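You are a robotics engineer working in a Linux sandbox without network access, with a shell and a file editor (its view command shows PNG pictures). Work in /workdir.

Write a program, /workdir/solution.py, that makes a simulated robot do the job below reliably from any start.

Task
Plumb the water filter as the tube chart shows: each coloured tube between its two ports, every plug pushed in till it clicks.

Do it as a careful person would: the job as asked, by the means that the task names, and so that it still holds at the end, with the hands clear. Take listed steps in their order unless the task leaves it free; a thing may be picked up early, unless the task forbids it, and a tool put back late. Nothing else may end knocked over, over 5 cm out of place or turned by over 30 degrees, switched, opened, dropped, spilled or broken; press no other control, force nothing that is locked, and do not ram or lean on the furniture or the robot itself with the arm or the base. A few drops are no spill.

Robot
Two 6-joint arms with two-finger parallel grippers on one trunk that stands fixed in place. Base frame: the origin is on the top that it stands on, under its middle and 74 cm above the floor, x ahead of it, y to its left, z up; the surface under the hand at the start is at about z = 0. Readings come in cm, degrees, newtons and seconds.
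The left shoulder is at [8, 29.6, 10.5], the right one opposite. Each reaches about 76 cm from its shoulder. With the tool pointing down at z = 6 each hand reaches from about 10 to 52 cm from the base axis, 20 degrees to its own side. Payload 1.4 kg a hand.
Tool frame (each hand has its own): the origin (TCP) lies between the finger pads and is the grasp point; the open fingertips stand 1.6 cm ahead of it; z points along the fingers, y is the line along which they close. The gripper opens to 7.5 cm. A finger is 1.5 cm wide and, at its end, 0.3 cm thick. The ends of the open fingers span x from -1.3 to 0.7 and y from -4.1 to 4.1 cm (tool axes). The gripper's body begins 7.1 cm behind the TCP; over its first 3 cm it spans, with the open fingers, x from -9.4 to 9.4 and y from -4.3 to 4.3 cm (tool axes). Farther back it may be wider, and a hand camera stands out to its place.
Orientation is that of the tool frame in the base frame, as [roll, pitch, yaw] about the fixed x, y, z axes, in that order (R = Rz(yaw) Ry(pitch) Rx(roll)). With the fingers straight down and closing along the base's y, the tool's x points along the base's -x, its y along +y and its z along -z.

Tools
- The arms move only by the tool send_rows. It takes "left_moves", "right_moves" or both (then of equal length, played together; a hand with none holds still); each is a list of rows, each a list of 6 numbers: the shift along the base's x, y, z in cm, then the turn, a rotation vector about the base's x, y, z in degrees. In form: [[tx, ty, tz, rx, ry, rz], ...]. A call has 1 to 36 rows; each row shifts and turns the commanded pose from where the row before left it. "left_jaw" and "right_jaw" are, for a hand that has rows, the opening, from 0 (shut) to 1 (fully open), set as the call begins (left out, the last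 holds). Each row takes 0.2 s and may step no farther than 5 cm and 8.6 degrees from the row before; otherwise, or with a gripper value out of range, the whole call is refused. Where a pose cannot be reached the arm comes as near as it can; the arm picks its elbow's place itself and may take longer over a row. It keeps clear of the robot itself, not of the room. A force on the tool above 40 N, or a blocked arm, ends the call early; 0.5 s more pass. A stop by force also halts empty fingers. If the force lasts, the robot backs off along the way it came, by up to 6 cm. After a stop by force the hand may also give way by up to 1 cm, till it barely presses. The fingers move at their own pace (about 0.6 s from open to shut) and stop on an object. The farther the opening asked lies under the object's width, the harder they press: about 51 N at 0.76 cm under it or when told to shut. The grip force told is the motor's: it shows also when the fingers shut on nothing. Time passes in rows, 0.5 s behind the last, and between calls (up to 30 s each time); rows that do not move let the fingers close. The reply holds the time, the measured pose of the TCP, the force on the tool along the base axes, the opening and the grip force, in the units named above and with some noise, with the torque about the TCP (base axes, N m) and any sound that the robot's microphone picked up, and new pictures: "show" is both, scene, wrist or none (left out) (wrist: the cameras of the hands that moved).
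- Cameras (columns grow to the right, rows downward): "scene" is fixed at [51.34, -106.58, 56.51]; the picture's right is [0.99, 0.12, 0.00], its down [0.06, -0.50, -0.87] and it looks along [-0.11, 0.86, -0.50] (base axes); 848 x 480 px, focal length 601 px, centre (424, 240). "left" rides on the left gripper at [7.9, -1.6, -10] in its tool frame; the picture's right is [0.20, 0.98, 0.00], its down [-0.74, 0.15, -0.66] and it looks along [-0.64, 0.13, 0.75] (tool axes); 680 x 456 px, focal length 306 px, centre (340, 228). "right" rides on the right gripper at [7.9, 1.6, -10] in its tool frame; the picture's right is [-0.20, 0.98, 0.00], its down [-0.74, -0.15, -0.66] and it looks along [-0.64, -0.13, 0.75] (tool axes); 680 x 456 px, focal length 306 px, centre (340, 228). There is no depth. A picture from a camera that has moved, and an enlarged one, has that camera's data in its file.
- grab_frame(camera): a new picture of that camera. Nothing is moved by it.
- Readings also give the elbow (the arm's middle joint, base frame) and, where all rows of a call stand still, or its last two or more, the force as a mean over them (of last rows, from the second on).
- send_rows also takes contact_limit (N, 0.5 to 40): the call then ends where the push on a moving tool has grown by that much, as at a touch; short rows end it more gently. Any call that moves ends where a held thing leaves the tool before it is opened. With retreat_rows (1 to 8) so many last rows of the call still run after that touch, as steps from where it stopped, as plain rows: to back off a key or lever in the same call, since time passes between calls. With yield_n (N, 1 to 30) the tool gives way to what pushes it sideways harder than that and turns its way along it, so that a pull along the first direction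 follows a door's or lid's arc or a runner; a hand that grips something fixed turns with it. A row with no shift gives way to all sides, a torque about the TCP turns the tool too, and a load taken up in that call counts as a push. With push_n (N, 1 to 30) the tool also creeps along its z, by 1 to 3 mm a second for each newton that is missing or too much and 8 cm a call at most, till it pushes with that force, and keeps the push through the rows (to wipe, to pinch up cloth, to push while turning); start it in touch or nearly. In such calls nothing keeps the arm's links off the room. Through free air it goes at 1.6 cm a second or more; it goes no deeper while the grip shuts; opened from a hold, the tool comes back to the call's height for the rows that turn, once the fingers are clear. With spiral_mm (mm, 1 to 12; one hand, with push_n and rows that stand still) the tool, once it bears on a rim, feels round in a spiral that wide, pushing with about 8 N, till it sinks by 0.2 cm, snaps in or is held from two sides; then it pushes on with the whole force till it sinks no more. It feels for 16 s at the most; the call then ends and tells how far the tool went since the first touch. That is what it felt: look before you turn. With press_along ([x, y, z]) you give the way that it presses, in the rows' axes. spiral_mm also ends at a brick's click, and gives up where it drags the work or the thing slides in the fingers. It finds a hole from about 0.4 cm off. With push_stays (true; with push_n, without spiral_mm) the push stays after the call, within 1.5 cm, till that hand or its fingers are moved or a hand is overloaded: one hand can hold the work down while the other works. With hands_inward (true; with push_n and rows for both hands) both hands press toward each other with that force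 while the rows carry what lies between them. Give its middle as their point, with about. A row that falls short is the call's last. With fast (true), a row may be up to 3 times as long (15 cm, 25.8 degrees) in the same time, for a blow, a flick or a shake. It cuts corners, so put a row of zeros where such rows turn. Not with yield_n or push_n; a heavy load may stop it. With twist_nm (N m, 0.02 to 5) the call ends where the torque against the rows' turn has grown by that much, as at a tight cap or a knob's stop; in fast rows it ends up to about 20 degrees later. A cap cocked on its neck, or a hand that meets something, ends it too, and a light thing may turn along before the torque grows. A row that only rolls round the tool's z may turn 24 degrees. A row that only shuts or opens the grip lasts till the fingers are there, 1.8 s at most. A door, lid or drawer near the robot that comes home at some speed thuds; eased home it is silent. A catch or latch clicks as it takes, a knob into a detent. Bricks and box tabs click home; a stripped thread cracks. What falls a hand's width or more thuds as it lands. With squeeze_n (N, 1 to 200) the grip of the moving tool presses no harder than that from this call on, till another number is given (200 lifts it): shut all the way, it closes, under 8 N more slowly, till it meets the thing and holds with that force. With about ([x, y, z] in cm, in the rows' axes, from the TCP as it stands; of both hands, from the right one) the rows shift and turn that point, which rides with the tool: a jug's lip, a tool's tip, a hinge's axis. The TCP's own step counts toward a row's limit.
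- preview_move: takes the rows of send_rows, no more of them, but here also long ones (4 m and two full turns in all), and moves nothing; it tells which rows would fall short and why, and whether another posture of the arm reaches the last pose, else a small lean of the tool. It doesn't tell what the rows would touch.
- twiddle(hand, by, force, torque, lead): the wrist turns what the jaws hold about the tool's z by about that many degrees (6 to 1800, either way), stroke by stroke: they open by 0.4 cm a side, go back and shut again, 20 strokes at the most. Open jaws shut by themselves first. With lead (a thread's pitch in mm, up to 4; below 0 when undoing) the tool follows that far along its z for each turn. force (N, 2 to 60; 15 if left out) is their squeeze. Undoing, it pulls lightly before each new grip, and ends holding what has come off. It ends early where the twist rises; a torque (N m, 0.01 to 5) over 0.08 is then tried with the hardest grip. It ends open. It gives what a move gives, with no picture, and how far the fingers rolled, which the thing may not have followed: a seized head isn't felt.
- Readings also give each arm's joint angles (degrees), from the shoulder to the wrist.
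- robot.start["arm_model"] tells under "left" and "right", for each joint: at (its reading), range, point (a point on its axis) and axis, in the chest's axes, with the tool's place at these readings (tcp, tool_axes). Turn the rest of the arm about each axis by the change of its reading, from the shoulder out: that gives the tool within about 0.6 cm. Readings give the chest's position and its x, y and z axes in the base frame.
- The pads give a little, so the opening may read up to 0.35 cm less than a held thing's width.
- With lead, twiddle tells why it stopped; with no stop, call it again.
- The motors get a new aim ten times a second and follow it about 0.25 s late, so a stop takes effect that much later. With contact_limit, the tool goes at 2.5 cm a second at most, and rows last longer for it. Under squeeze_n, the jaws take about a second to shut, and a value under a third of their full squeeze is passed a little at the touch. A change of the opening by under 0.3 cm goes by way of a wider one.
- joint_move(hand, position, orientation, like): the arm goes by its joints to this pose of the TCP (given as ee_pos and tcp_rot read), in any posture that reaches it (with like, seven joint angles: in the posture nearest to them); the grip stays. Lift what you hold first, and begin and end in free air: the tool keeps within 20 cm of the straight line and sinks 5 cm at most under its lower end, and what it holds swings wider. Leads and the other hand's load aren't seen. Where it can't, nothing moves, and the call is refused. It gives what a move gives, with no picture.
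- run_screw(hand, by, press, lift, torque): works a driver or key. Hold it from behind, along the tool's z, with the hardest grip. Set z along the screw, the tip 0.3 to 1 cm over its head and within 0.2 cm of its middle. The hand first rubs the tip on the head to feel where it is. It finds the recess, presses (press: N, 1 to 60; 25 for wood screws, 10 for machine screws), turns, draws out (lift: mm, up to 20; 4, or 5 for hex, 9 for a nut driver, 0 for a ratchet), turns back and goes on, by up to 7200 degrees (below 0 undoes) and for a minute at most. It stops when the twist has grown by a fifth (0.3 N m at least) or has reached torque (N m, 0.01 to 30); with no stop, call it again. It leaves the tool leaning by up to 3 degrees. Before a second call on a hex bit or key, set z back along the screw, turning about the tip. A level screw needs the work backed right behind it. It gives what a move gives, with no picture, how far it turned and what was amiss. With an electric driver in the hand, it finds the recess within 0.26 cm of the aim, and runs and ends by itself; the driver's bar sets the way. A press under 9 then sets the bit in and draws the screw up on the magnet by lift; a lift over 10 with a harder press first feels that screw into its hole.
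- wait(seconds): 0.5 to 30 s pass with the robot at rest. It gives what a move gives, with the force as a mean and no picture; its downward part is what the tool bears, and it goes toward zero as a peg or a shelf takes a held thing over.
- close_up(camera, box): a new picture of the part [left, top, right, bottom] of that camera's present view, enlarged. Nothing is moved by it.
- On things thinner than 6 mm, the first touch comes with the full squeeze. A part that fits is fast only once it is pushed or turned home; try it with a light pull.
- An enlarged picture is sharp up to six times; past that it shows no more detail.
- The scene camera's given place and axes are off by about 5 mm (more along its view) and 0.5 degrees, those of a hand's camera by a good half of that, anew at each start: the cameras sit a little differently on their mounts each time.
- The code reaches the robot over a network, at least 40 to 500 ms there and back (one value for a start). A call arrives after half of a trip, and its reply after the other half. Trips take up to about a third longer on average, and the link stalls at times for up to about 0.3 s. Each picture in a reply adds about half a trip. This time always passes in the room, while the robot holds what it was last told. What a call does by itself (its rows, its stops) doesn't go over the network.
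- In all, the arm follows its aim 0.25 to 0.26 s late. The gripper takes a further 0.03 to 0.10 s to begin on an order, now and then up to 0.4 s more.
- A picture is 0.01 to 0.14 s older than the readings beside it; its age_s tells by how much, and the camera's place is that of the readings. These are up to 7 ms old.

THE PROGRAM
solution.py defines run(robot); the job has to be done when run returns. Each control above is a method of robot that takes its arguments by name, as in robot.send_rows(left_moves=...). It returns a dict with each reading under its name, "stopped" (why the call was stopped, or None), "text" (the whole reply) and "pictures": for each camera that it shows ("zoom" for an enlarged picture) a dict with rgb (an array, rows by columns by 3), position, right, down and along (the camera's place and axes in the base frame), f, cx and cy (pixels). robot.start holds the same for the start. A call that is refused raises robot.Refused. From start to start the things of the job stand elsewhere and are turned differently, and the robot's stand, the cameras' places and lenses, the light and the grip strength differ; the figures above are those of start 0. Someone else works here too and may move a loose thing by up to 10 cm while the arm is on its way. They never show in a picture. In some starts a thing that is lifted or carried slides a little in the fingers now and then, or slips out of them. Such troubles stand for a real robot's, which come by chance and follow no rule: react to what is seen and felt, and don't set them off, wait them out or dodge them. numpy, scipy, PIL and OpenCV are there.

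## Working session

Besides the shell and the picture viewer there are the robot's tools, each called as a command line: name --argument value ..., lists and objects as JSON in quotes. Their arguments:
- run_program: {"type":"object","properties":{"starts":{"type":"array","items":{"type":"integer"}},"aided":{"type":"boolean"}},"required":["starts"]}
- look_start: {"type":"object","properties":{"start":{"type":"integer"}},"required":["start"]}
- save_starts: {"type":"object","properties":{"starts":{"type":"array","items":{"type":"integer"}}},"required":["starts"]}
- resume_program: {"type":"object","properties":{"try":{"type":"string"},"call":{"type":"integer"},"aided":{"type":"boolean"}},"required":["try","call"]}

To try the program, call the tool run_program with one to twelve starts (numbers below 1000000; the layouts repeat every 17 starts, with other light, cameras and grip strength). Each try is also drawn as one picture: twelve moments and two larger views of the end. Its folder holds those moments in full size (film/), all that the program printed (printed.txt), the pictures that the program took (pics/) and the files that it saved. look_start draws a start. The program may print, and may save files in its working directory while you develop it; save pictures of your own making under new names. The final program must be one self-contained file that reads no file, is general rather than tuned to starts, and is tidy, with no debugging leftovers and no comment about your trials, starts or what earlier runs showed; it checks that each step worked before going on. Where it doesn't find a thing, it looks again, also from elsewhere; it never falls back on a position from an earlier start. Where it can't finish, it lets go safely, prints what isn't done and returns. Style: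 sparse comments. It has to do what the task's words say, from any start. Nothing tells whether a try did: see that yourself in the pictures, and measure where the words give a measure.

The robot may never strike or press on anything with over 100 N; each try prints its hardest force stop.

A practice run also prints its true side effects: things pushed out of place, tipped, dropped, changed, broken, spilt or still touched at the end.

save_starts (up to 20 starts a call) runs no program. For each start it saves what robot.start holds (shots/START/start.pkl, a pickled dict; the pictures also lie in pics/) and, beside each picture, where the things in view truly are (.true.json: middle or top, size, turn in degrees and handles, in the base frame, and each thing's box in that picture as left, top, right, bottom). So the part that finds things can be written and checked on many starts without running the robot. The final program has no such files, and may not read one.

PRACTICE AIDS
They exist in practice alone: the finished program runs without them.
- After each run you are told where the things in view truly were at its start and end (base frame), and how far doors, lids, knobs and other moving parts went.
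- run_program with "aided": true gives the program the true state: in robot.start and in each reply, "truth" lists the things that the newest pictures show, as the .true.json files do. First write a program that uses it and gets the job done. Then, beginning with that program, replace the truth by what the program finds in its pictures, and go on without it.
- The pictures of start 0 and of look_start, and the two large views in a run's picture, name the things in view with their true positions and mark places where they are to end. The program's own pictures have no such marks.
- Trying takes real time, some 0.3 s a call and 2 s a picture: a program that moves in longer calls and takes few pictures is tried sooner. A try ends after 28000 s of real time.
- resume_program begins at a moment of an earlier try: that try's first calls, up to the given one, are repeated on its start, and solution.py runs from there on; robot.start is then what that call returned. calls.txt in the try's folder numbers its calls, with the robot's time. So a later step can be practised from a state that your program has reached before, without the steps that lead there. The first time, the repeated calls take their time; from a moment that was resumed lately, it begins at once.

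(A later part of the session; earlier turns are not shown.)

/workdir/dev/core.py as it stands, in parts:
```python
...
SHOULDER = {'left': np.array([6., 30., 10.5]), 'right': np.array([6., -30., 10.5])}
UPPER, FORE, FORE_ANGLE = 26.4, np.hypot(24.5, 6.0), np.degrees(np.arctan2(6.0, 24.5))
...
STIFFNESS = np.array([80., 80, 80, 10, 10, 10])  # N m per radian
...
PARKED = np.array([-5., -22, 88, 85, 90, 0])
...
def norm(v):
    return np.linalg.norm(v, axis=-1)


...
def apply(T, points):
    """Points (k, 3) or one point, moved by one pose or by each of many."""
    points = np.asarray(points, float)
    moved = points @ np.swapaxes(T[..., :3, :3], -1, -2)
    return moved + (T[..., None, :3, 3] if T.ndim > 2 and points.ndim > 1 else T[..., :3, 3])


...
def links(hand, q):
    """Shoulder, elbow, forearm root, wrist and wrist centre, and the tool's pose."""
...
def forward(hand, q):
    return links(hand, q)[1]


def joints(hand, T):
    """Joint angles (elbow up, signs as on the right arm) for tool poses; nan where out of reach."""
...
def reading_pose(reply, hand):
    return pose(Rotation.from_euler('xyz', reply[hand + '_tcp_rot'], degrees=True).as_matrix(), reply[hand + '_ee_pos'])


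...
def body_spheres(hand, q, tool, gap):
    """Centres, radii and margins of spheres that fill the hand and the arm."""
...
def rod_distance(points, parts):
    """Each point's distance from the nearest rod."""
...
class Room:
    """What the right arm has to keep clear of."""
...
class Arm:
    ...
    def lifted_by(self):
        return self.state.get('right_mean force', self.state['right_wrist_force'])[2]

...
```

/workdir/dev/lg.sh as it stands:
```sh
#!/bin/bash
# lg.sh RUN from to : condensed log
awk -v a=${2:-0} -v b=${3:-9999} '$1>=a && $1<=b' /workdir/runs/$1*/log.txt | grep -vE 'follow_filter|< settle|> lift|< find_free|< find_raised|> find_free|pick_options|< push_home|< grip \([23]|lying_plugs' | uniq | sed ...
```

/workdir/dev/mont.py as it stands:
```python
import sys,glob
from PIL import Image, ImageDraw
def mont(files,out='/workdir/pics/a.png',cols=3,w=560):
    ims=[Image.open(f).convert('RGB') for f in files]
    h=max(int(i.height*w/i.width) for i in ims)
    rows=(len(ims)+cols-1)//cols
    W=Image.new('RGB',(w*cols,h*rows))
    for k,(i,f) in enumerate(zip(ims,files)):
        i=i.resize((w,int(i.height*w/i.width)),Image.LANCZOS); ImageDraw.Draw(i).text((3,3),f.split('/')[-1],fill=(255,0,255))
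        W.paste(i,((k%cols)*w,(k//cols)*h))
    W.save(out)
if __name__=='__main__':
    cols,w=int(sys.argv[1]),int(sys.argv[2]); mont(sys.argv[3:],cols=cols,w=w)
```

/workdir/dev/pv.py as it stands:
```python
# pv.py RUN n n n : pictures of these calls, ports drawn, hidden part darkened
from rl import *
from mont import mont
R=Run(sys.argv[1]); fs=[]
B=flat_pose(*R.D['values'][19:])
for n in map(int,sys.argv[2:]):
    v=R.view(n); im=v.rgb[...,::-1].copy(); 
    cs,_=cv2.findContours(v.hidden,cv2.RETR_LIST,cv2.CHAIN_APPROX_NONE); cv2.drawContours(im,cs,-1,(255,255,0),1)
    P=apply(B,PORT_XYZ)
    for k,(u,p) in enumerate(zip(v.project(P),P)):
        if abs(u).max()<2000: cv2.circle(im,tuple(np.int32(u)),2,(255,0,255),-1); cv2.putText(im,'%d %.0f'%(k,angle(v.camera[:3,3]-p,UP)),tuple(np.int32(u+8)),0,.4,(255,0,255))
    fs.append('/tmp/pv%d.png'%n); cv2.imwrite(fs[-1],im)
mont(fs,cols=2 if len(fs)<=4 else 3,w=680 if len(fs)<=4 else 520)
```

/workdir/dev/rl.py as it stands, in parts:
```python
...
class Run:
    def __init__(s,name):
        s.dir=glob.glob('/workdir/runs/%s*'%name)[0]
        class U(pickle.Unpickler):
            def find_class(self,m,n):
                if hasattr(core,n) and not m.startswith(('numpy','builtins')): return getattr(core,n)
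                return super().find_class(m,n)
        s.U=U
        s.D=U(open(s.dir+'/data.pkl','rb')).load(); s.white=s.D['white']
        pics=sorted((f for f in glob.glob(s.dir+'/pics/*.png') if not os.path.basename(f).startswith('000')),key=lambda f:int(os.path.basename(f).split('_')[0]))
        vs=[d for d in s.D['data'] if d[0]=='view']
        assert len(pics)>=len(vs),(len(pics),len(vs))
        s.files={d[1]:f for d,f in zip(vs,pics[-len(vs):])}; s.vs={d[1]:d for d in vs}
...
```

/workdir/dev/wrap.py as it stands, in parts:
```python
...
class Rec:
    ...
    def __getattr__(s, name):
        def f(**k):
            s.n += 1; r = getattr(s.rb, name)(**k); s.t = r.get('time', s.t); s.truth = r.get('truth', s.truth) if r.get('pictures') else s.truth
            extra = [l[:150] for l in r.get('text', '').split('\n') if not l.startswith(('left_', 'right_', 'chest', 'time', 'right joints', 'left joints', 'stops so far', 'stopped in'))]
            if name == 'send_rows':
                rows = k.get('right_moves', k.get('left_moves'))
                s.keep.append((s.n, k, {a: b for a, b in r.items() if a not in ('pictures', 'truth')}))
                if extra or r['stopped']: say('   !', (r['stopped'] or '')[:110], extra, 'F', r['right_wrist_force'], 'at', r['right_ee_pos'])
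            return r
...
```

View /workdir/pics/a.png

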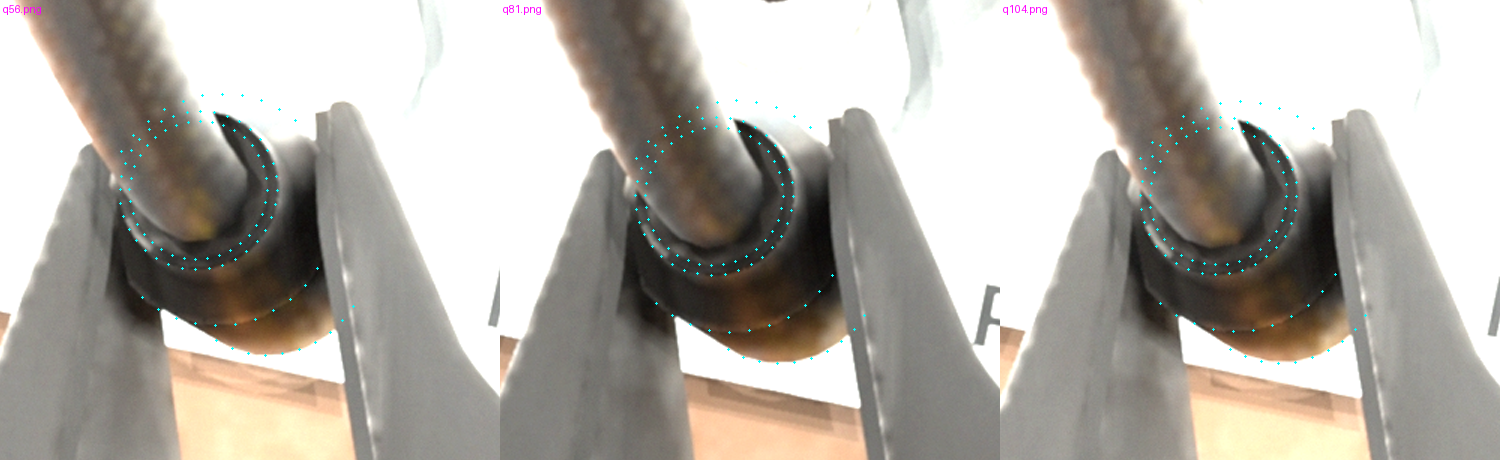

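View /workdir/runs/024_start13/film/10_258s.png

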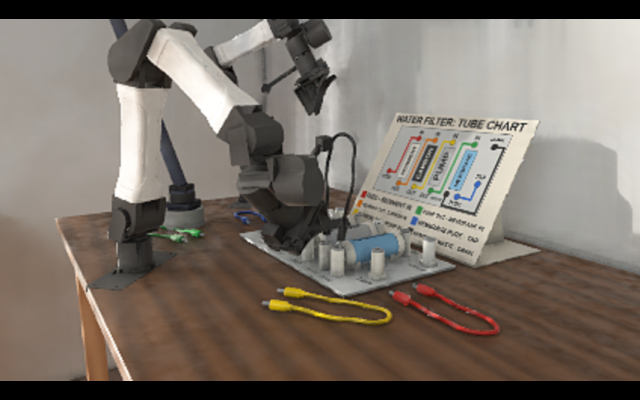

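```bash
cd /workdir/runs; for r in 023_* 024_*; do echo "== $r"; grep -E "> seat|< depth|sight_hole|heard" $r/log.txt | sed -E 's/ +/ /g; s/T \[.*//; s/np.int64//g' | awk '/> seat/{printf "\n%s %s %s %s %s | ",$1,$5,$6,$7,$8} /sight_hole/{n=split($0,a,"off"); printf "off%s ",a[2]} /depth/{printf "(%s: %s %s) ",$6,$8,$10} /snap/{printf "SNAP "}' | cut -c1-330; echo; done
```

```text
== 023_start0

57 (red 11 340.00 3.50) | off [-0.11 0.04 0. ]  (0.64: 0.01 -0.14) (0.64: 0.01 -0.14) (0.67: -0.15 -0.07) (0.67: -0.15 -0.07) (-0.09: -0.13 0.16) (-0.09: -0.13 0.16) (-0.08: -0.39 -0.07) (-0.08: -0.39 -0.07) (-0.11: 0.27 0.04) (-0.11: 0.27 0.04) (0.60: -0.19 -0.04) (0.60: -0.19 -0.04) SNAP (1.48: -0.27 -0.12) (0.92: -0.00 0.06) 
98 (red 0 220.00 1.50) | off [0.04 0.13 0. ]  (0.86: -0.22 -0.11) (0.86: -0.22 -0.11) SNAP (1.71: -0.41 -0.22) (1.32: 0.04 -0.02) 
135 (orange 10 330.00 3.50) | off [-0.14 0.04 0. ]  (0.35: -0.11 -0.07) (0.35: -0.11 -0.07) (0.21: -0.26 -0.04) (0.21: -0.26 -0.04) (0.04: -0.08 -0.03) (0.04: -0.08 -0.03) (0.02: -0.03 0.00) (0.02: -0.03 0.00) (-0.57: -0.03 0.54) (-0.57: -0.03 0.54) (-0.55: -0.13 0.41) (-0.55: -0.13 0.41) (-0.47: -0.13 0.35) (-0.47: -0.13 0.35) 
192 (orange 1 10.00 1.50) | off [-0.17 0.04 0. ]  (0.79: -0.10 0.01) (0.79: -0.10 0.01) SNAP (1.54: -0.19 -0.07) (1.29: 0.14 0.05) 
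228 (yellow 9 290.00 3.50) | off [-0.07 0.12 0. ]  (0.15: -0.10 -0.14) (0.15: -0.10 -0.14) (0.39: -0.25 -0.08) (0.39: -0.25 -0.08) (-0.10: -0.06 -0.12) (-0.10: -0.06 -0.12) (-0.13: -0.05 -0.09) (-0.13: -0.05 -0.09) (-0.23: 0.06 0.56) (-0.23: 0.06 0.56) (-0.21: -0.01 0.14) (-0.21: -0.01 0.14) (0.53: -0.23 -0.06) (0.53: -0.23 -0.0

== 023_start13

85 (red 0 340.00 3.50) | off [-0.51 0.4 -0. ]  (0.82: -0.21 0.29) (0.82: -0.21 0.29) SNAP (1.57: -0.36 0.35) (1.19: 0.01 0.11) 
110 (red 11 330.00 1.50) | off [ 0.21 -0.15 0. ]  (0.24: -0.22 0.25) (0.24: -0.22 0.25) (0.22: -0.13 0.18) (0.22: -0.13 0.18) (0.22: -0.11 0.09) (0.22: -0.11 0.09) (0.23: -0.25 0.11) (0.23: -0.25 0.11) (0.21: -0.16 0.21) (0.21: -0.16 0.21) (0.22: -0.21 0.20) (0.22: -0.21 0.20) (0.26: -0.22 -0.03) (0.26: -0.22 -0.03) (0.28: 0.17 
164 (red 11 330.00 1.50) | off [ 0.18 -0.15 -0. ]  (0.23: -0.18 0.11) (0.23: -0.18 0.11) (0.21: -0.12 0.08) (0.21: -0.12 0.08) (0.25: -0.30 0.10) (0.25: -0.30 0.10) (0.23: -0.06 0.24) (0.23: -0.06 0.24) (0.23: -0.10 -0.05) (0.23: -0.10 -0.05) (0.21: -0.40 0.03) (0.21: -0.40 0.03) (1.00: 0.23 0.07) (1.00: 0.23 0.07) SNAP (1.73: 0
217 (orange 1 320.00 3.50) | off [-0.06 -0.15 0. ]  (1.08: -0.09 0.22) (1.08: -0.09 0.22) SNAP (1.97: -0.25 0.22) (1.44: 0.16 0.07) 

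== 023_start2

41 (red 11 0.00 3.50) | off [-0.01 0.05 0. ]  (1.06: -0.29 0.01) (1.06: -0.29 0.01) SNAP (2.00: -0.30 -0.09) (1.35: -0.02 0.10) 
62 (red 0 250.00 1.50) | off [-0.01 -0. 0. ]  (1.08: -0.11 0.09) (1.08: -0.11 0.09) SNAP (1.89: -0.27 0.14) (1.40: 0.04 0.05) 
123 (orange 1 0.00 3.50) | off [-0.05 0.02 0. ]  (0.27: -0.01 -0.09) (0.27: -0.01 -0.09) (0.27: -0.16 0.15) (0.27: -0.16 0.15) (0.90: -0.37 0.01) (0.90: -0.37 0.01) SNAP (1.81: -0.42 -0.11) (1.26: -0.21 0.09) 
153 (orange 10 350.00 1.50) | off [ 0.14 -0.16 0. ]  (0.33: -0.10 -0.10) (0.33: -0.10 -0.10) (0.32: -0.17 -0.06) (0.32: -0.17 -0.06) (0.31: -0.28 0.11) (0.31: -0.28 0.11) (0.33: 0.08 -0.04) (0.33: 0.08 -0.04) (0.31: -0.52 -0.21) (0.31: -0.52 -0.21) (0.32: 0.05 0.30) (0.32: 0.05 0.30) (0.29: -0.54 -0.21) (0.29: -0.54 -0.21) (0.31
207 (orange 10 350.00 1.50) | off [ 0.14 -0.15 0. ]  (1.12: -0.13 -0.12) (1.12: -0.13 -0.12) SNAP (1.99: -0.25 -0.21) (1.49: 0.12 -0.09) 
240 (yellow 2 350.00 3.50) | off [-0.01 0.05 -0. ]  (0.42: -0.18 -0.02) (0.42: -0.18 -0.02) (0.41: 0.01 0.01) (0.41: 0.01 0.01) (0.80: -0.41 -0.03) (0.80: -0.41 -0.03) SNAP (2.63: -0.54 -0.29) (1.53: -0.24 0.07) 
272 (yellow 9 340.00 1.50) | off [ 0.01 -0.18 0. ]  (1.06: -0.19 -0.09) (1.06: -0.19 -0.09) SNAP (1.93: -0.32 -0.13) (1.40: 0.07 -0.04) 
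320 (green 8 320.00 3.50) | off [-0.03 -0.2 0. ]  (1.17: -0.18 -0.08) (1.17: -0.18 -0.08) SNAP (2.01: -0.30 -0.16) (1.40: 0.00 -0.02) 

== 023_start5

52 (red 11 0.00 3.50) | off [-0.11 -0.16 0. ]  (1.37: -0.16 -0.04) (1.37: -0.16 -0.04) SNAP (2.49: -0.37 0.01) (1.44: 0.18 -0.08) 
73 (red 0 10.00 1.50) | off [-0.24 0.04 -0. ]  (0.22: -0.03 -0.09) (0.22: -0.03 -0.09) (0.25: -0.24 0.26) (0.25: -0.24 0.26) (0.25: -0.24 -0.05) (0.25: -0.24 -0.05) (0.22: 0.03 0.16) (0.22: 0.03 0.16) (0.83: -0.50 0.01) (0.83: -0.50 0.01) SNAP (2.64: -0.63 -0.29) (1.28: -0.29 0.06) 
145 (orange 1 0.00 3.50) | off [-0.17 -0.05 0. ]  (0.97: -0.22 -0.05) (0.97: -0.22 -0.05) SNAP (1.95: -0.43 0.13) (1.19: 0.02 -0.19) 
168 (orange 10 0.00 1.50) | off [-0.2 -0.16 0. ]  (0.31: -0.11 0.14) (0.31: -0.11 0.14) (0.31: -0.09 -0.08) (0.31: -0.09 -0.08) (0.33: -0.37 0.14) (0.33: -0.37 0.14) (0.30: -0.38 0.13) (0.30: -0.38 0.13) (0.30: -0.38 0.08) (0.30: -0.38 0.08) (0.33: -0.01 0.13) (0.33: -0.01 0.13) (0.29: -0.44 0.04) (0.29: -0.44 0.04) (0.36: 0.12 
219 (orange 10 0.00 1.50) | off [-0.18 -0.18 0. ]  (1.02: -0.21 0.03) (1.02: -0.21 0.03) SNAP (2.05: -0.40 0.08) (1.16: 0.18 0.02) 
254 (yellow 2 350.00 3.50) | off [-0.15 0.1 0. ]  (0.16: 0.04 0.21) (0.16: 0.04 0.21) (0.15: -0.10 0.40) (0.15: -0.10 0.40) (0.27: -0.15 0.18) (0.27: -0.15 0.18) (0.78: -0.30 0.08) (0.78: -0.30 0.08) SNAP (2.32: -0.52 0.39) (1.32: -0.03 -0.20) 
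293 (yellow 9 340.00 1.50) | off [-0.05 -0.07 -0. ]  (1.20: -0.19 -0.09) (1.20: -0.19 -0.09) SNAP (2.30: -0.53 -0.03) (1.39: 0.20 -0.10) 
331 (green 3 320.00 3.50) | off [0.17 0.01 0. ]  (-0.04: 0.10 0.47) (-0.04: 0.10 0.47) (-0.00: 0.06 0.52) (-0.00: 0.06 0.52) (-0.02: -0.07 0.65) (-0.02: -0.07 0.65) (-0.03: 0.06 0.47) (-0.03: 0.06 0.47) (0.04: -0.22 0.26) (0.04: -0.22 0.26) (-0.01: -0.04 0.49) (-0.01: -0.04 0.49) (0.08: -0.26 0.30) (0.08: -0.26 0.30) (-0.04: 0.0

== 023_start6

61 (red 11 330.00 3.50) | off [ 0.1 0.12 -0. ]  (0.30: -0.03 0.08) (0.30: -0.03 0.08) (1.14: -0.41 0.13) (1.14: -0.41 0.13) SNAP (1.88: -0.60 0.11) (1.34: -0.21 0.02) 
85 (red 0 210.00 1.50) | off [0.12 0.13 0. ]  (0.76: 0.10 0.11) (0.76: 0.10 0.11) SNAP (1.54: 0.09 0.39) (1.15: 0.22 -0.09) 
121 (orange 1 320.00 3.50) | off [-0.02 0.03 0. ]  (0.28: -0.06 0.07) (0.28: -0.06 0.07) (0.91: -0.41 0.20) (0.91: -0.41 0.20) SNAP (1.80: -0.52 0.23) (1.41: -0.19 0.12) 

== 023_start9

56 (red 11 340.00 3.50) | off [-0.21 -0.03 0. ]  (0.29: -0.06 -0.05) (0.29: -0.06 -0.05) (0.31: -0.32 0.25) (0.31: -0.32 0.25) (0.31: -0.30 0.20) (0.31: -0.30 0.20) (0.33: -0.27 -0.02) (0.33: -0.27 -0.02) (0.27: 0.13 0.33) (0.27: 0.13 0.33) (0.28: 0.08 0.11) (0.28: 0.08 0.11) (0.73: -0.71 -0.03) (0.73: -0.71 -0.03) SNAP (2.49: -
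103 (red 0 330.00 1.50) | off 
123 (red 0 330.00 1.50) | off [0. 0. 0.]  (0.29: -0.01 0.06) (0.29: -0.01 0.06) (0.31: -0.13 0.01) (0.31: -0.13 0.01) (0.29: -0.27 0.06) (0.29: -0.27 0.06) (0.96: -0.31 -0.23) (0.96: -0.31 -0.23) SNAP (1.92: -0.39 -0.25) (1.32: -0.05 -0.15) 
177 (orange 1 320.00 3.50) | off [-0.17 0.05 0. ]  (0.30: 0.03 0.17) (0.30: 0.03 0.17) (0.30: -0.21 0.23) (0.30: -0.21 0.23) (0.84: -0.27 -0.08) (0.84: -0.27 -0.08) SNAP (1.81: -0.44 -0.03) (1.31: -0.09 -0.14) 

== 024_start11

40 (blue 6 160.00 (3.50 | off [-0.11 0.1 0. ]  (1.10: -0.16 -0.03) SNAP (2.02: -0.31 0.12) (1.34: 0.12 -0.14) 
61 (blue 5 290.00 (1.50 | off [-0.21 0.11 0. ]  (1.00: -0.12 0.01) SNAP (1.96: -0.24 -0.04) (1.41: 0.15 -0.03) 
109 (black 4 160.00 (3.50 | off [-0.13 -0.06 -0. ]  (0.99: -0.24 -0.14) SNAP (1.82: -0.41 -0.09) (1.32: -0.13 -0.25) 
139 (black 7 170.00 (1.50 | off [-0.02 -0.12 0. ]  (0.31: -0.15 0.11) (0.36: -0.12 -0.13) (0.32: -0.03 0.04) (1.07: -0.47 -0.16) SNAP (2.03: -0.62 0.01) (1.24: -0.16 -0.22) 

== 024_start13

54 (black 4 290.00 (3.50 | off [ 0.06 -0.14 0. ]  (0.20: -0.02 -0.10) (0.24: -0.10 0.29) (0.21: -0.27 0.16) (0.19: -0.32 0.11) (0.21: -0.15 0.05) (0.23: -0.24 -0.06) off [ 0.07 -0.13 0. ]  (0.22: -0.02 0.12) (0.21: -0.23 0.21) (0.23: -0.14 -0.21) (0.20: -0.07 0.18) (0.21: -0.24 0.01) (0.24: 0.03 -0.07) off [ 0.05 -0.13 0. ]  (0.

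== 024_start2

55 (black 7 190.00 (3.50 | off [0.05 0.09 0. ]  (0.39: -0.07 -0.19) (1.12: -0.16 0.08) SNAP (2.01: -0.36 0.08) (1.37: 0.11 0.11) 
82 (black 4 300.00 (1.50 | off [ 0.04 0.07 -0. ]  (0.40: -0.11 -0.02) (0.37: -0.38 -0.03) (0.42: 0.04 0.03) (0.77: -0.26 0.16) (1.41: -0.37 0.13) (0.91: 1.32 1.18) off 
123 (black 4 300.00 (1.50 | off [0. 0. 0.] [0.7s] (0.77: -0.24 0.05) SNAP (1.99: -0.32 -0.03) (1.47: -0.00 0.17) 
173 (blue 5 300.00 (3.50 | off [0.05 0.01 0. ]  (0.52: -0.15 0.03) (0.36: -0.13 -0.14) (0.83: -0.35 0.06) SNAP (1.92: -0.42 0.01) (1.48: -0.13 0.14) 
201 (blue 6 300.00 (1.50 | off [ 0.06 -0.04 0. ]  (0.95: -0.18 -0.03) SNAP (1.88: -0.39 -0.09) (1.48: 0.02 0.06) 

== 024_start3

== 024_start5

42 (green 3 310.00 (3.50 | off [ 0.09 -0.05 0. ]  (0.83: -0.34 0.27) SNAP (2.49: -0.93 0.62) (1.33: -0.03 -0.51) (1.19: 0.18 -0.81) 
98 (green 8 330.00 (1.50 | off [-0.13 -0.1 0. ]  (0.96: -0.26 -0.06) SNAP (1.95: -0.55 -0.10) (1.24: 0.06 0.03) 
134 (blue 5 290.00 (3.50 | off [0.14 0.02 0. ]  (0.44: -0.29 0.43) (1.15: -0.46 0.38) SNAP (2.32: -0.91 0.73) (1.23: -0.03 -0.23) 
157 (blue 6 300.00 (1.50 | off [0. 0.01 0. ]  (1.10: -0.36 0.06) SNAP (2.11: -0.79 0.22) (1.30: 0.08 -0.16) 

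== 024_start6
```

```bash
cd /workdir/dev; W=200 ./lg.sh 024_start2 74 125; echo; awk '$1>=19 && $1<=25' ../runs/024_start6/log.txt | cut -c1-200; echo;  W=200 ./lg.sh 024_start5 42 98
```

```text
 75 205 < travel ([-60.38 22.43 116.08 55.17 43.68 78.46] 3.00) 
 76 205 confirm ([37.45 -44.08 4.11] [0.09 0.19 -0.98] [0.38]) | [37.0, -45.1, 4.5] y-90 t11 [41.2, -44.5, 6.9] y-89 t1
 81 214 < grip (0) = 1.34 
 82 218 > seat (black 4 300.00 (1.50 3.00))
 85 220 < sight_hole (black 4) = [24.88 -34.19 6.1 ] off [0.04 0.07 -0. ] 
 86 220 < held_plug = (([-0.11 0.08 1.05] [-0.64 0.01 0.76]) 1.11) from [-0.44 -0. 1.55] th -40.1 -> -40.1 [22.8, -37.8, 11.1] y-93 t0 [41.2, -44.5, 6.9] y-89 t2 
 89 227 < depth = 0.40 f -0.11 s -0.02 F [-0.14, -1.56, 9.31] w 1.34 
 92 232 < depth = 0.37 f -0.38 s -0.03 F [1.31, -0.08, 6.83] w 1.34 
 96 239 < depth = 0.42 f 0.04 s 0.03 F [-1.03, -1.21, 9.87] w 1.34 
 99 245 < depth = 0.77 f -0.26 s 0.16 F [2.99, 0.3, 3.75] w 1.34 
 100 246 ! ["right hand out of reach, approached as far as the arm can: row 3 (row 3: the arm would meet the robot's body; short by 1.1 cm and 3.0 degrees)"] F [6.6, 1.3, 8.9] at [23.65, -34.77, 7.76]
 101 247 ! ["right hand out of reach, approached as far as the arm can: row 1 (row 1: the arm would meet the robot's body; short by 0.4 cm and 1.0 degrees)"] F [3.2, -0.2, 9.7] at [23.67, -34.79, 7.79
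 102 248 ! ["right hand out of reach, approached as far as the arm can: row 1 (row 1: the arm would meet the robot's body; short by 0.3 cm and 1.0 degrees)"] F [3.6, -0.1, 11.1] at [23.67, -34.78, 7.7
 102 248 < depth = 1.41 f -0.37 s 0.13 F None w 1.34 
 103 250 < depth = 0.91 f 1.32 s 1.18 F [-15.27, -4.13, -3.44] w 1.33 
 106 253 x sight_hole its port is not where it was
 106 253 x seat its port is not where it was
 106 253 > let_go (black)
 106 253 > hang_back (black)
 110 266 > inspect ()
 111 270 < travel ([-44.39 -9.85 132.37 50.47 32.81 80.57]) 
 113 273 < travel ([-57.28 -17.81 106.59 64.75 55.33 66.98]) 
 114 273 == step black [(7)] cpu 60 real 391
 114 273 > find_raised (black [[38.46 -44.36 5. ]] 7)
 115 276 < travel ([-53.34 -1.5 123.46 60.85 61.32 65.49]) 
 117 280 < travel ([-62.04 18.39 108.43 51.62 54.84 97.43]) 
 118 280 < raised_plugs = (([38.25 -43.95 4.72] [0.29 -0.13 -0.95] 0.62)) [38.1, -44.8, 4.4] y-88 t15 [42.6, -44.4, 6.9] y-88 t0 
 118 280 second_grasp (1.84 -45.00 110.00 300.00)
 118 280 > take_hanging (black ([38.25 -43.95 4.72] [0.29 -0.13 -0.95] 0.62) -45.00 110.00)
 119 286 < travel ([-59.07 20.1 118. 43.8 39.39 64.38] 3.00) 
 120 286 confirm ([38.26 -43.87 4.72] [0.29 -0.13 -0.95] [0.39]) | [38.1, -44.8, 4.4] y-88 t15 [42.6, -44.4, 6.9] y-88 t0
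 122 290 < grip (0) = 1.29 
 123 294 > seat (black 4 300.00 (1.50 3.00))

  19   75   < travel ([  9.35  53.97  49.8   39.62 116.99  68.82] 2.60) = None err [-0.41 -0.28  0.93 -1.15 -0.31 -0.01] 
  20   75   confirm ([ 69.86 -24.22   0.91] [-0.52  0.85 -0.03] [0.43]) from ([ 69.63 -24.36   0.75] [-0.48  0.88  0.  ]) 
  24   80   < settle  = None err [0.54 0.02 1.08] rot [ 0.05 -1.86 -0.23] 
  25   82   < grip (0) = 0.01  
  25   82  x take the fingers missed its plug
  25   82  > let_go (black)

 42 139 < travel ([-75.12 -26.67 139.91 80.44 47.8 66.01]) 
 42 139 > seat (green 3 310.00 (3.50 3.90))
 43 139 < sight_hole (green 3) = [25.28 -30.77 6.1 ] off [0.09 -0.05 0. ] 
 44 139 < held_plug = (([-0.61 0.06 1.55] [-0.71 0. 0.7 ]) 1.29) from [-0.13 0. 1.61] th -44.7 -> -45.6 [23.8, -32.6, 12.0] y-143 t1 [26.8, -35.7, 9.6] y-142 t11 
 47 147 < depth = 0.83 f -0.34 s 0.27 F [-3.46, -2.02, 8.85] w 1.32 
 48 149 ! ['heard: snap'] F [-2.6, -2.6, 21.2] at [25.84, -33.45, 8.86]
 48 149 < depth = 2.49 f -0.93 s 0.62 F [-2.38, -2.04, 20.52] w 1.32 
 49 151 < depth = 1.33 f -0.03 s -0.51 F [-2.09, -2.44, -2.57] w 1.32 
 50 153 < depth = 1.19 f 0.18 s -0.81 F [-4.45, -1.37, -5.68] w 1.32 
 53 159 == step green [(3)] cpu 50 real 254
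 53 159 > find_raised (green [[27.66 -34.24 5. ]] 7)
 54 161 < travel ([-82.01 -9.26 141.36 69.24 45.42 62.59]) 
 56 166 < travel ([-39.98 13.45 95.93 77.29 83.34 93.31]) 
 57 166 < raised_plugs = (([28.17 -34.54 5.2 ] [-0.3 0.13 -0.95] 0.43)) [27.3, -30.2, 6.9] y-145 t0 [30.2, -33.8, 4.4] y-146 t11 
 58 173 < travel ([-1.76 10.15 91.58 69.31 99.61 49.41]) 
 59 173 < raised_plugs = (([28.01 -34.56 5.16] [-0.08 0.15 -0.99] 0.70)) [27.3, -30.2, 6.9] y-145 t0 [30.2, -33.8, 4.4] y-146 t11 
 59 173 second_grasp (1.77 -25.00 250.00 330.00)
 59 173 > take_hanging (green ([28.01 -34.56 5.16] [-0.08 0.15 -0.99] 0.70) -25.00 250.00)
 60 182 < travel ([-53.89 -3.09 119.75 74.71 63.84 77.56] 3.00) 
 61 182 confirm ([27.99 -34.37 5.18] [-0.08 0.15 -0.99] [0.58]) | [27.3, -30.2, 6.9] y-145 t0 [30.2, -33.8, 4.4] y-146 t11
 64 189 < grip (0) = 0.46 
 64 189 x take_hanging the fingers missed its plug
 64 189 > let_go (green)
 66 193 == step green [(3)] cpu 56 real 290
 66 193 > find_raised (green [[28.01 -34.56 5.16]] 7)
 67 195 < travel ([-53.67 6.7 109.39 65.31 65.4 77.5 ]) 
 69 200 < travel ([-46.64 -18.01 124.24 74.79 78.46 42.14]) 
 70 200 < raised_plugs = (([27.55 -34.1 4.98] [-0.02 0.06 -1. ] 0.55) ([26.26 -31.31 8.43] [-0.17 -0.3 -0.94] 0.43)) [27.3, -30.2, 6.9] y-145 t0 [29.9, -33.8, 4.5] y-145 t11 
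 71 208 < travel ([-8. 8.8 89.02 77.12 101.73 76.21]) 
 72 208 < raised_plugs = (([27.68 -34.17 4.91] [-0.16 0.13 -0.98] 0.54)) [27.3, -30.2, 6.9] y-145 t0 [29.9, -33.8, 4.5] y-145 t11 
 72 208 second_grasp (1.51 -15.00 270.00 330.00)
 72 208 > take_hanging (green ([27.68 -34.17 4.91] [-0.16 0.13 -0.98] 0.54) -15.00 270.00)
 73 216 < travel ([-44.96 -5.64 112.19 81.72 74.93 88.58] 3.00) 
 74 216 confirm ([27.55 -34.26 4.92] [-0.16 0.13 -0.98] [0.5]) | [27.3, -30.2, 6.9] y-145 t0 [29.9, -33.8, 4.5] y-145 t11
 79 227 < grip (0) = 0.52 
 79 227 x take_hanging the fingers missed its plug
 79 227 > let_go (green)
 81 231 > inspect ()
 82 235 < travel ([-37.45 13.53 99.21 70.89 44.53 88.29]) 
 84 238 < travel ([-46.07 -0.91 80.87 73.59 66.51 71.42]) 
 85 238 == step green [(3)] cpu 64 real 340
 85 238 > find_raised (green [[27.68 -34.17 4.91]] 7)
 86 242 < travel ([-47.43 13.78 101.4 69.41 67.09 69.62]) 
 88 247 < travel ([-45.78 -10.65 119.56 74.56 80.1 28.03]) 
 89 247 < raised_plugs = (([27.87 -34.25 4.71] [-0.94 0.34 -0.01] 0.43)) [27.3, -30.2, 6.9] y-145 t1 [29.9, -33.8, 4.5] y-145 t11 
 90 255 < travel ([-5.94 10.73 91.65 70.18 100.77 61.72]) 
 91 255 < raised_plugs = (([27.68 -34.16 4.99] [-0.19 0.1 -0.98] 0.54)) [27.3, -30.2, 6.9] y-145 t1 [29.9, -33.8, 4.5] y-145 t11 
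 91 255 second_grasp (1.22 -15.00 260.00 330.00)
 91 255 > take_hanging (green ([27.68 -34.16 4.99] [-0.19 0.1 -0.98] 0.54) -15.00 260.00)
 92 263 < travel ([-40.82 6.07 102. 85.11 77.58 70.82] 3.00) 
 93 263 confirm ([27.57 -34.31 5. ] [-0.19 0.1 -0.98] [0.46]) | [27.3, -30.2, 6.9] y-145 t1 [29.9, -33.8, 4.5] y-145 t11
 97 272 < grip (0) = 1.32 
 98 276 > seat (green 8 330.00 (1.50 3.00))
```

```bash
cd /workdir/dev; W=200 ./lg.sh 024_start11 109 139
```

```text
 109 270 < travel ([40.21 13.9 105.28 75.6 131. -66.76]) 
 109 270 > seat (black 4 160.00 (3.50 3.90))
 110 270 < sight_hole (black 4) = [37.63 -28.05 6.1 ] off [-0.13 -0.06 -0. ] 
 111 270 < held_plug = (([-0.4 -0.14 1.51] [-0.71 -0.01 0.7 ]) 1.26) from [-0.29 -0. 1.62] th -45.2 -> -45.2 
 115 278 < depth = 0.99 f -0.24 s -0.14 F [0.3, -0.29, 5.25] w 1.3 
 116 280 ! ['heard: snap'] F [1.0, 0.7, 18.8] at [36.77, -26.89, 7.78]
 116 280 < depth = 1.82 f -0.41 s -0.09 F [1.32, 0.15, 19.04] w 1.3 
 117 282 < depth = 1.32 f -0.13 s -0.25 F [0.08, -0.97, -7.04] w 1.3 
 120 287 == step black [(4)] cpu 63 real 416
 120 287 > find_raised (black [[41.65 -26.16 8.5 ]] 7)
 121 289 < travel ([43.32 21.2 98.85 73.86 135.43 -61.62]) 
 123 294 < travel ([5.54 -13.86 113.18 68.49 68.43 -90.65]) 
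 124 294 < raised_plugs = (([37.89 -25.57 4.6 ] [-0.46 -0.87 -0.17] 0.39) ([48.57 -28.23 7.55] [-0.41 0.26 -0.88] 0.33)) 
 125 300 < travel ([26.79 33.58 70.28 77.51 108.97 -107.91]) 
 126 300 < raised_plugs = (([40.45 -24.27 5.94] [-0.07 -1. 0.06] 0.39) ([43.15 -21.45 6.03] [0.14 0.42 -0.9 ] 0.35)) 
 127 310 < travel ([23.21 30.01 63.58 76.23 121.55 79.89]) 
 128 310 < raised_plugs = (([40.38 -24.2 5.97] [-0.11 -0.97 0.19] 0.41) ([43.44 -21.47 7. ] [0.22 0.37 -0.9 ] 0.38)) 
 128 310 second_grasp (-7.93 -35.00 260.00 170.00)
 128 310 > let_go (black)
 129 316 == step black [(4)] cpu 72 real 444
 129 316 > find_raised (black [[40.38 -24.2 5.97]] 7)
 130 318 < travel ([24.52 35.35 58.82 79.46 111.61 48.41]) 
 132 324 < travel ([2.15 5.79 89.43 69.62 97.7 -11.14]) 
 133 324 < raised_plugs = (([40.07 -24.56 5.32] [-0.32 -0.07 -0.94] 0.52) ([45.42 -26.05 6.7 ] [-0.09 -0.19 -0.98] 0.46)) 
 133 324 second_grasp (0.23 -35.00 60.00 170.00)
 133 324 > take_hanging (black ([40.07 -24.56 5.32] [-0.32 -0.07 -0.94] 0.52) -35.00 60.00)
 134 332 < travel ([41.24 18.15 95.34 82.24 113.45 -89.8 ] 3.00) 
 135 332 confirm ([39.92 -24.58 5.37] [-0.32 -0.07 -0.94] [0.33]) | [37.7, -27.2, 6.9] y-65 t0
 138 340 < grip (0) = 1.37 
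 139 344 > seat (black 7 170.00 (1.50 3.00))
```

```bash
cd /workdir/dev; awk '($1>=60 && $1<=64)||($1>=73 && $1<=79)||($1>=92 && $1<=100)' ../runs/024_start5/log.txt | cut -c1-220; python3 pv.py 024_start5 61 74 93 69; ls ../runs/024_start5/film
```

```text
  60  182   < travel ([-53.89  -3.09 119.75  74.71  63.84  77.56] 3.00) = None err [ 0.27  0.51 -0.49  0.09  0.4  -0.83] 
  61  182   confirm ([ 27.99 -34.37   5.18] [-0.08  0.15 -0.99] [0.58]) from ([ 28.01 -34.56   5.16] [-0.08  0.15 -0.99]) [27.3, -30.2, 6.9] y-145 t0 [30.2, -33.8, 4.4] y-146 t11
  63  188   < settle  = None err [0.21 0.01 0.55] rot [ 0.55 -1.03 -0.81] 
  64  189   < grip (0) = 0.46  
  64  189  x take_hanging the fingers missed its plug
  64  189  > let_go (green)
  73  216   < travel ([-44.96  -5.64 112.19  81.72  74.93  88.58] 3.00) = None err [ 0.15  0.45 -0.33  0.09  0.27 -0.38] 
  74  216   confirm ([ 27.55 -34.26   4.92] [-0.16  0.13 -0.98] [0.5]) from ([ 27.68 -34.17   4.91] [-0.16  0.13 -0.98]) [27.3, -30.2, 6.9] y-145 t0 [29.9, -33.8, 4.5] y-145 t11
  78  225   < settle  = None err [-0.02  0.07  0.1 ] rot [0.11 0.04 0.02] 
  79  227   < grip (0) = 0.52  
  79  227  x take_hanging the fingers missed its plug
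  79  227  > let_go (green)
  92  263   < travel ([-40.82   6.07 102.    85.11  77.58  70.82] 3.00) = None err [ 0.09  0.86  0.24 -0.32  0.42 -0.93] 
  93  263   confirm ([ 27.57 -34.31   5.  ] [-0.19  0.1  -0.98] [0.46]) from ([ 27.68 -34.16   4.99] [-0.19  0.1  -0.98]) [27.3, -30.2, 6.9] y-145 t1 [29.9, -33.8, 4.5] y-145 t11
  96  271   < settle  = None err [ 0.09  0.04 -0.03] rot [0.1  0.01 0.03] 
  97  272   < grip (0) = 1.32  
  98  276  > seat (green 8 330.00 (1.50 3.00))
  99  276   < sight_hole (green 8) = [ 41.3  -40.25   6.1 ] off [-0.13 -0.1   0.  ] 
 100  276   < held_plug  = (([-0.29  0.06  1.39] [-0.17 -0.01  0.99]) 1.31) from [-0.04 -0.    1.27] th -15.0 -> -9.9 [27.4, -30.3, 6.9] y-145 t1 [41.5, -41.8, 9.6] y-159 t5 [0.9s]
00_0s.png
01_23s.png
02_69s.png
03_96s.png
04_116s.png
05_144s.png
06_186s.png
07_229s.png
08_269s.png
09_320s.png
10_376s.png
11_441s.pngTraceback (most recent call last):
  File "/workdir/dev/pv.py", line 7, in <module>
    v=R.view(n); im=v.rgb[...,::-1].copy();
  File "/workdir/dev/rl.py", line 19, in view
    d=s.vs[n]; v=View.__new__(View); vars(v).update(d[2]); v.rgb=cv2.imread(s.files[n])[...,::-1].copy(); v.hidden=np.zeros(v.rgb.shape[:2],np.uint8); v.tool=d[3]; v.truth=d[5]
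      ~~~~^^^
KeyError: 69
```

View /workdir/pics/a.png

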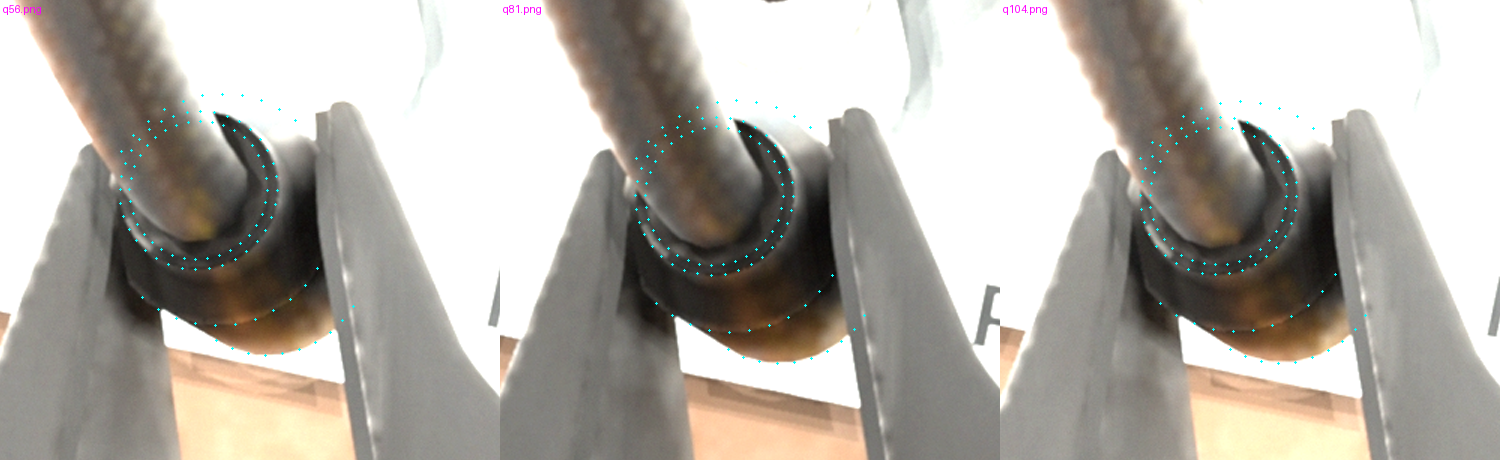

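```bash
cd /workdir/dev; python3 pv.py 024_start5 61 74 93 70
```

```text
(no output)
```

View /workdir/pics/a.png

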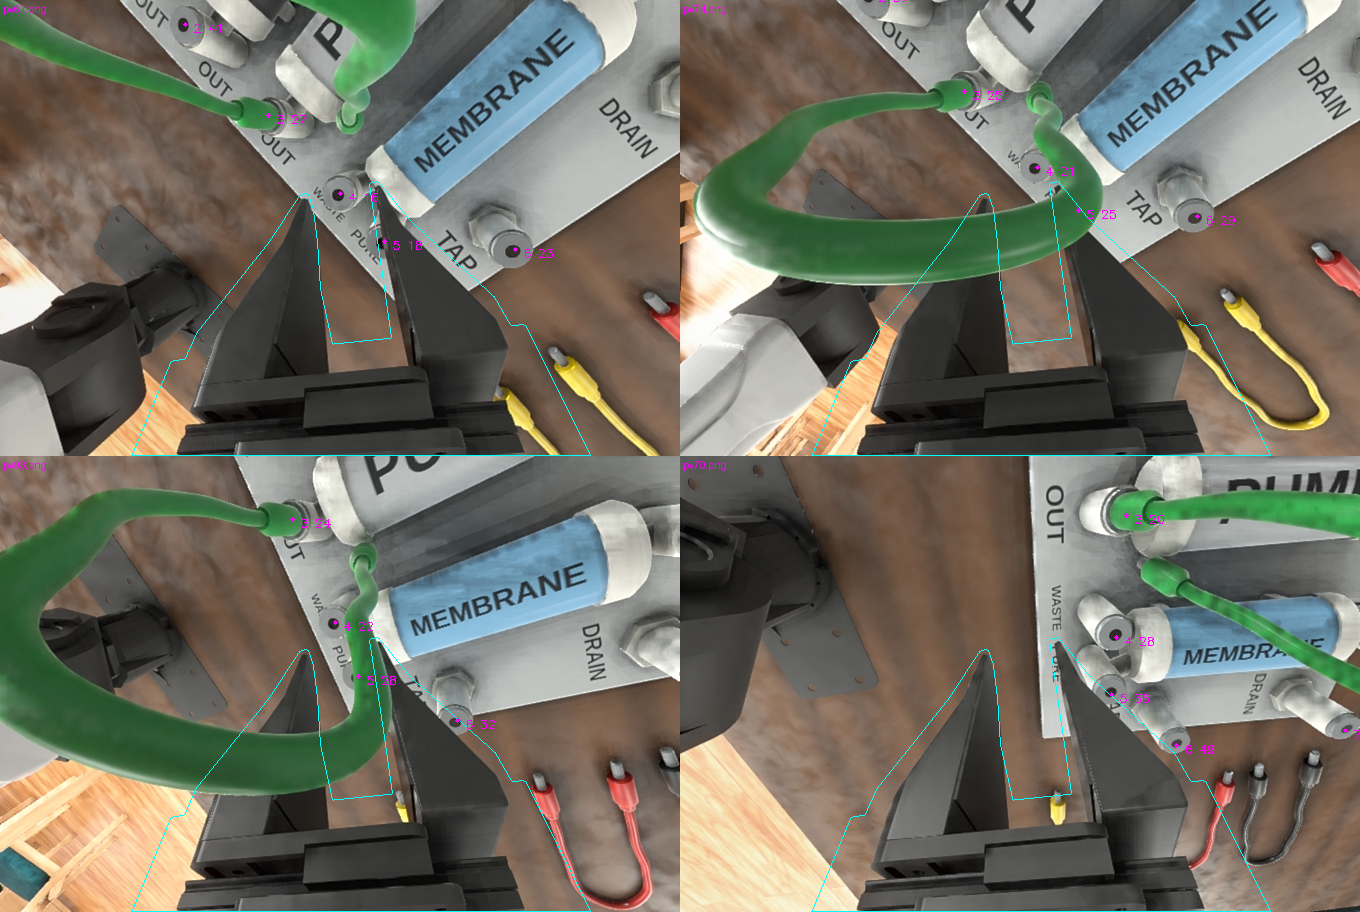

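```bash
cd /workdir/dev; cat > a2.py <<'E'
from rl import *
def own(q):
    q=np.atleast_2d(q); tool=forward('right',q)
    centres,radii,_=body_spheres('right',q,tool,1.3); shoulder,elbow=links('right',q)[0][:2]
    hand,upper=centres[:,:-9],(elbow-shoulder)[:,None]
    t=np.clip(((hand-shoulder[:,None])*upper).sum(-1)/UPPER**2,0,1)
    a=norm(hand-shoulder[:,None]-t[...,None]*upper)-3.5-radii[:-9]
    b=np.maximum(norm(hand[...,:2]-SHOULDER['right'][:2])-5.5,hand[...,2]-14)-radii[:-9]
    room=Room(None,PARKED); c=rod_distance(centres[0],room.robot)-radii
    return 'upper %.1f @%s base %.1f @%s robot %.1f @%s'%(a.min(),hand[0,a.argmin()],b.min(),hand[0,b.argmin()],c.min(),centres[0,c.argmin()])
def sprung(q,point,force):
    levers=(apply(forward('right',q+0.01*np.eye(6)),point)-apply(forward('right',q),point))[:,2]
    return q+np.degrees(force*levers/np.radians(1)/STIFFNESS)
for name in sorted(glob.glob('/workdir/runs/02[2-4]_*')):
    if not os.path.exists(name+'/data.pkl'): continue
    R=Run(os.path.basename(name))
    for n,k,r in R.D['rows']:
        t=r['text']
        if 'right_moves' in k and ('out of reach' in t or 'snap' in t):
            q=joints('right',reading_pose(r,'right')); F=r.get('right_mean force',r['right_wrist_force'])[2]
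            aim=sprung(q,np.array([-2.2,0,3.3]),-F)
            o=own(aim)
            if 'out of reach' in t or min(float(o.split()[1]),float(o.split('base')[1].split()[0]))<4:
                print(name[-11:],n,'SHORT '+t[t.index('(row'):][:50] if 'out of reach' in t else 'snap','F',F,aim,o)
E
python3 a2.py
```

```text
/022_start2 179 snap F 21.4 [ -2.74  -6.12 148.02  44.28  63.    88.14] upper 3.4 @[ 17.85 -30.57  14.5 ] base 3.1 @[ 17.85 -30.57  14.5 ] robot 9.7 @[ 20.13 -29.36   2.15]
/023_start0 104 snap F 21.29 [111.36 -14.06 138.88  63.43 103.55 -60.27] upper 5.1 @[  1.73 -19.07  20.64] base 3.3 @[  1.73 -19.07  20.64] robot 1.2 @[ -1.15 -10.19   7.65]
/023_start0 198 snap F 21.73 [  8.5  -20.25 137.69  68.54  87.46  43.15] upper 4.6 @[ 16.71 -27.62  14.29] base 3.9 @[ 16.71 -27.62  14.29] robot 7.5 @[ 16.24 -25.19   4.7 ]
/023_start2 137 snap F 20.62 [ -2.97  -6.39 147.75  44.68  61.83  87.62] upper 3.5 @[ 17.89 -30.62  14.66] base 3.1 @[ 17.89 -30.62  14.66] robot 9.9 @[ 20.26 -29.2    2.32]
/023_start2 259 snap F 33.51 [-23.31  -5.07 148.95  45.97  74.48  71.95] upper 2.9 @[ 16.45 -34.5   14.35] base 2.6 @[ 16.45 -34.5   14.35] robot 7.7 @[ 18.24 -37.14   1.46]
/023_start5 35 SHORT (row 3: the arm would meet the robot's body; short F 0.6 [101.24 -12.71 138.3   51.4  132.26  96.75] upper 6.4 @[  3.35 -16.66  19.15] base 4.8 @[  3.35 -16.66  19.15] robot -1.7 @[-4.16 -7.78  6.94]
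/023_start5 36 SHORT (row 1: the arm would meet the robot's body; short F 0.5 [101.25 -12.57 138.61  50.92 132.33  96.76] upper 6.4 @[  3.35 -16.66  18.98] base 4.8 @[  3.35 -16.66  18.98] robot -1.8 @[-4.15 -7.77  6.77]
/023_start5 37 SHORT (row 1: the arm would meet the robot's body; short F 0.6 [101.23 -12.59 138.65  50.92 132.26  96.73] upper 6.3 @[  3.36 -16.68  18.97] base 4.8 @[  3.36 -16.68  18.97] robot -1.7 @[-4.15 -7.8   6.76]
/023_start5 38 SHORT (row 1: the arm would meet the robot's body; short F 0.6 [101.23 -12.59 138.65  50.92 132.26  96.73] upper 6.3 @[  3.36 -16.68  18.97] base 4.8 @[  3.36 -16.68  18.97] robot -1.7 @[-4.15 -7.8   6.76]
/023_start5 47 SHORT (row 1: the arm would meet the robot's body; short F -0.1 [ 99.22 -11.02 141.68  44.15 132.7   94.06] upper 6.0 @[  3.8  -16.43  17.05] base 4.9 @[  3.8  -16.43  17.05] robot -2.8 @[-3.37 -7.42  5.06]
/023_start5 368 snap F 23.01 [-58.86 -13.39 150.05  52.11  64.31  71.82] upper 1.9 @[ 10.97 -38.23  16.14] base 0.8 @[ 10.97 -38.23  16.14] robot 3.8 @[ 12.88 -40.48   3.2 ]
/023_start9 137 snap F 20.52 [ 17.13  -9.02 147.2   47.78  62.87  90.06] upper 3.4 @[ 17.03 -26.6   15.62] base 2.7 @[ 17.03 -26.6   15.62] robot 8.7 @[ 18.64 -24.61   3.33]
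/023_start9 190 snap F 21.64 [ -5.24  -9.48 145.38  54.    66.07  73.25] upper 3.6 @[ 17.39 -31.04  16.93] base 2.6 @[ 17.39 -31.04  16.93] robot 9.9 @[ 20.03 -20.24   1.74]
024_start11 82 SHORT (row 1: the arm would meet the robot's body; short F 0.6 [-50.91 -27.23 150.22  33.84  62.6  -42.71] upper 3.7 @[ 12.79 -38.36  16.34] base 2.0 @[ 12.79 -38.36  16.34] robot 3.7 @[  9.19 -40.58   6.85]
024_start11 83 SHORT (row 1: the arm would meet the robot's body; short F 0.1 [-50.91 -27.3  150.1   33.59  62.39 -42.71] upper 3.8 @[ 12.83 -38.41  16.39] base 2.0 @[ 12.83 -38.41  16.39] robot 3.8 @[  9.31 -40.67   6.87]
/024_start2 100 SHORT (row 3: the arm would meet the robot's body; short F 8.9 [-62.04 -30.05 152.58  59.89  60.79  88.65] upper 0.4 @[  8.79 -35.26  18.11] base 0.7 @[ 10.29 -38.08  17.98] robot 4.9 @[ 11.79 -37.06   6.  ]
/024_start2 101 SHORT (row 1: the arm would meet the robot's body; short F 9.7 [-62.01 -30.32 152.8   59.88  61.41  88.95] upper 0.4 @[  8.75 -35.18  18.06] base 0.6 @[ 10.25 -38.    17.93] robot 4.8 @[ 11.64 -37.02   5.95]
/024_start2 102 SHORT (row 1: the arm would meet the robot's body; short F 11.1 [-61.99 -30.35 153.11  59.89  62.49  89.1 ] upper 0.2 @[  8.71 -35.1   17.97] base 0.5 @[ 10.21 -37.92  17.83] robot 4.5 @[ 11.37 -36.98   5.82]
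/024_start2 133 SHORT (row 4: the arm would meet the robot's body; short F 19.4 [-60.4  -24.5  154.21  55.29  67.06  89.39] upper 0.0 @[  9.32 -35.84  16.67] base -0.6 @[  9.32 -35.84  16.67] robot 3.0 @[ 10.94 -37.65   4.33]
/024_start2 186 snap F 19.82 [-69.18 -11.39 147.2   52.79  65.84  77.19] upper 3.0 @[  9.81 -40.03  16.63] base 1.9 @[  9.81 -40.03  16.63] robot 3.8 @[ 10.98 -42.28   3.83]
/024_start5 48 snap F 20.52 [-55.76 -30.72 157.04  55.77  65.19  92.26] upper -1.1 @[  8.89 -34.25  16.36] base -0.9 @[  8.89 -34.25  16.36] robot 3.2 @[ 11.34 -35.97   4.25]
/024_start5 144 snap F 19.8 [-76.65 -20.54 151.43  51.43  64.22  91.2 ] upper 1.4 @[  7.96 -38.26  16.59] base -0.3 @[  7.96 -38.26  16.59] robot 3.0 @[  9.78 -40.73   4.46]
```

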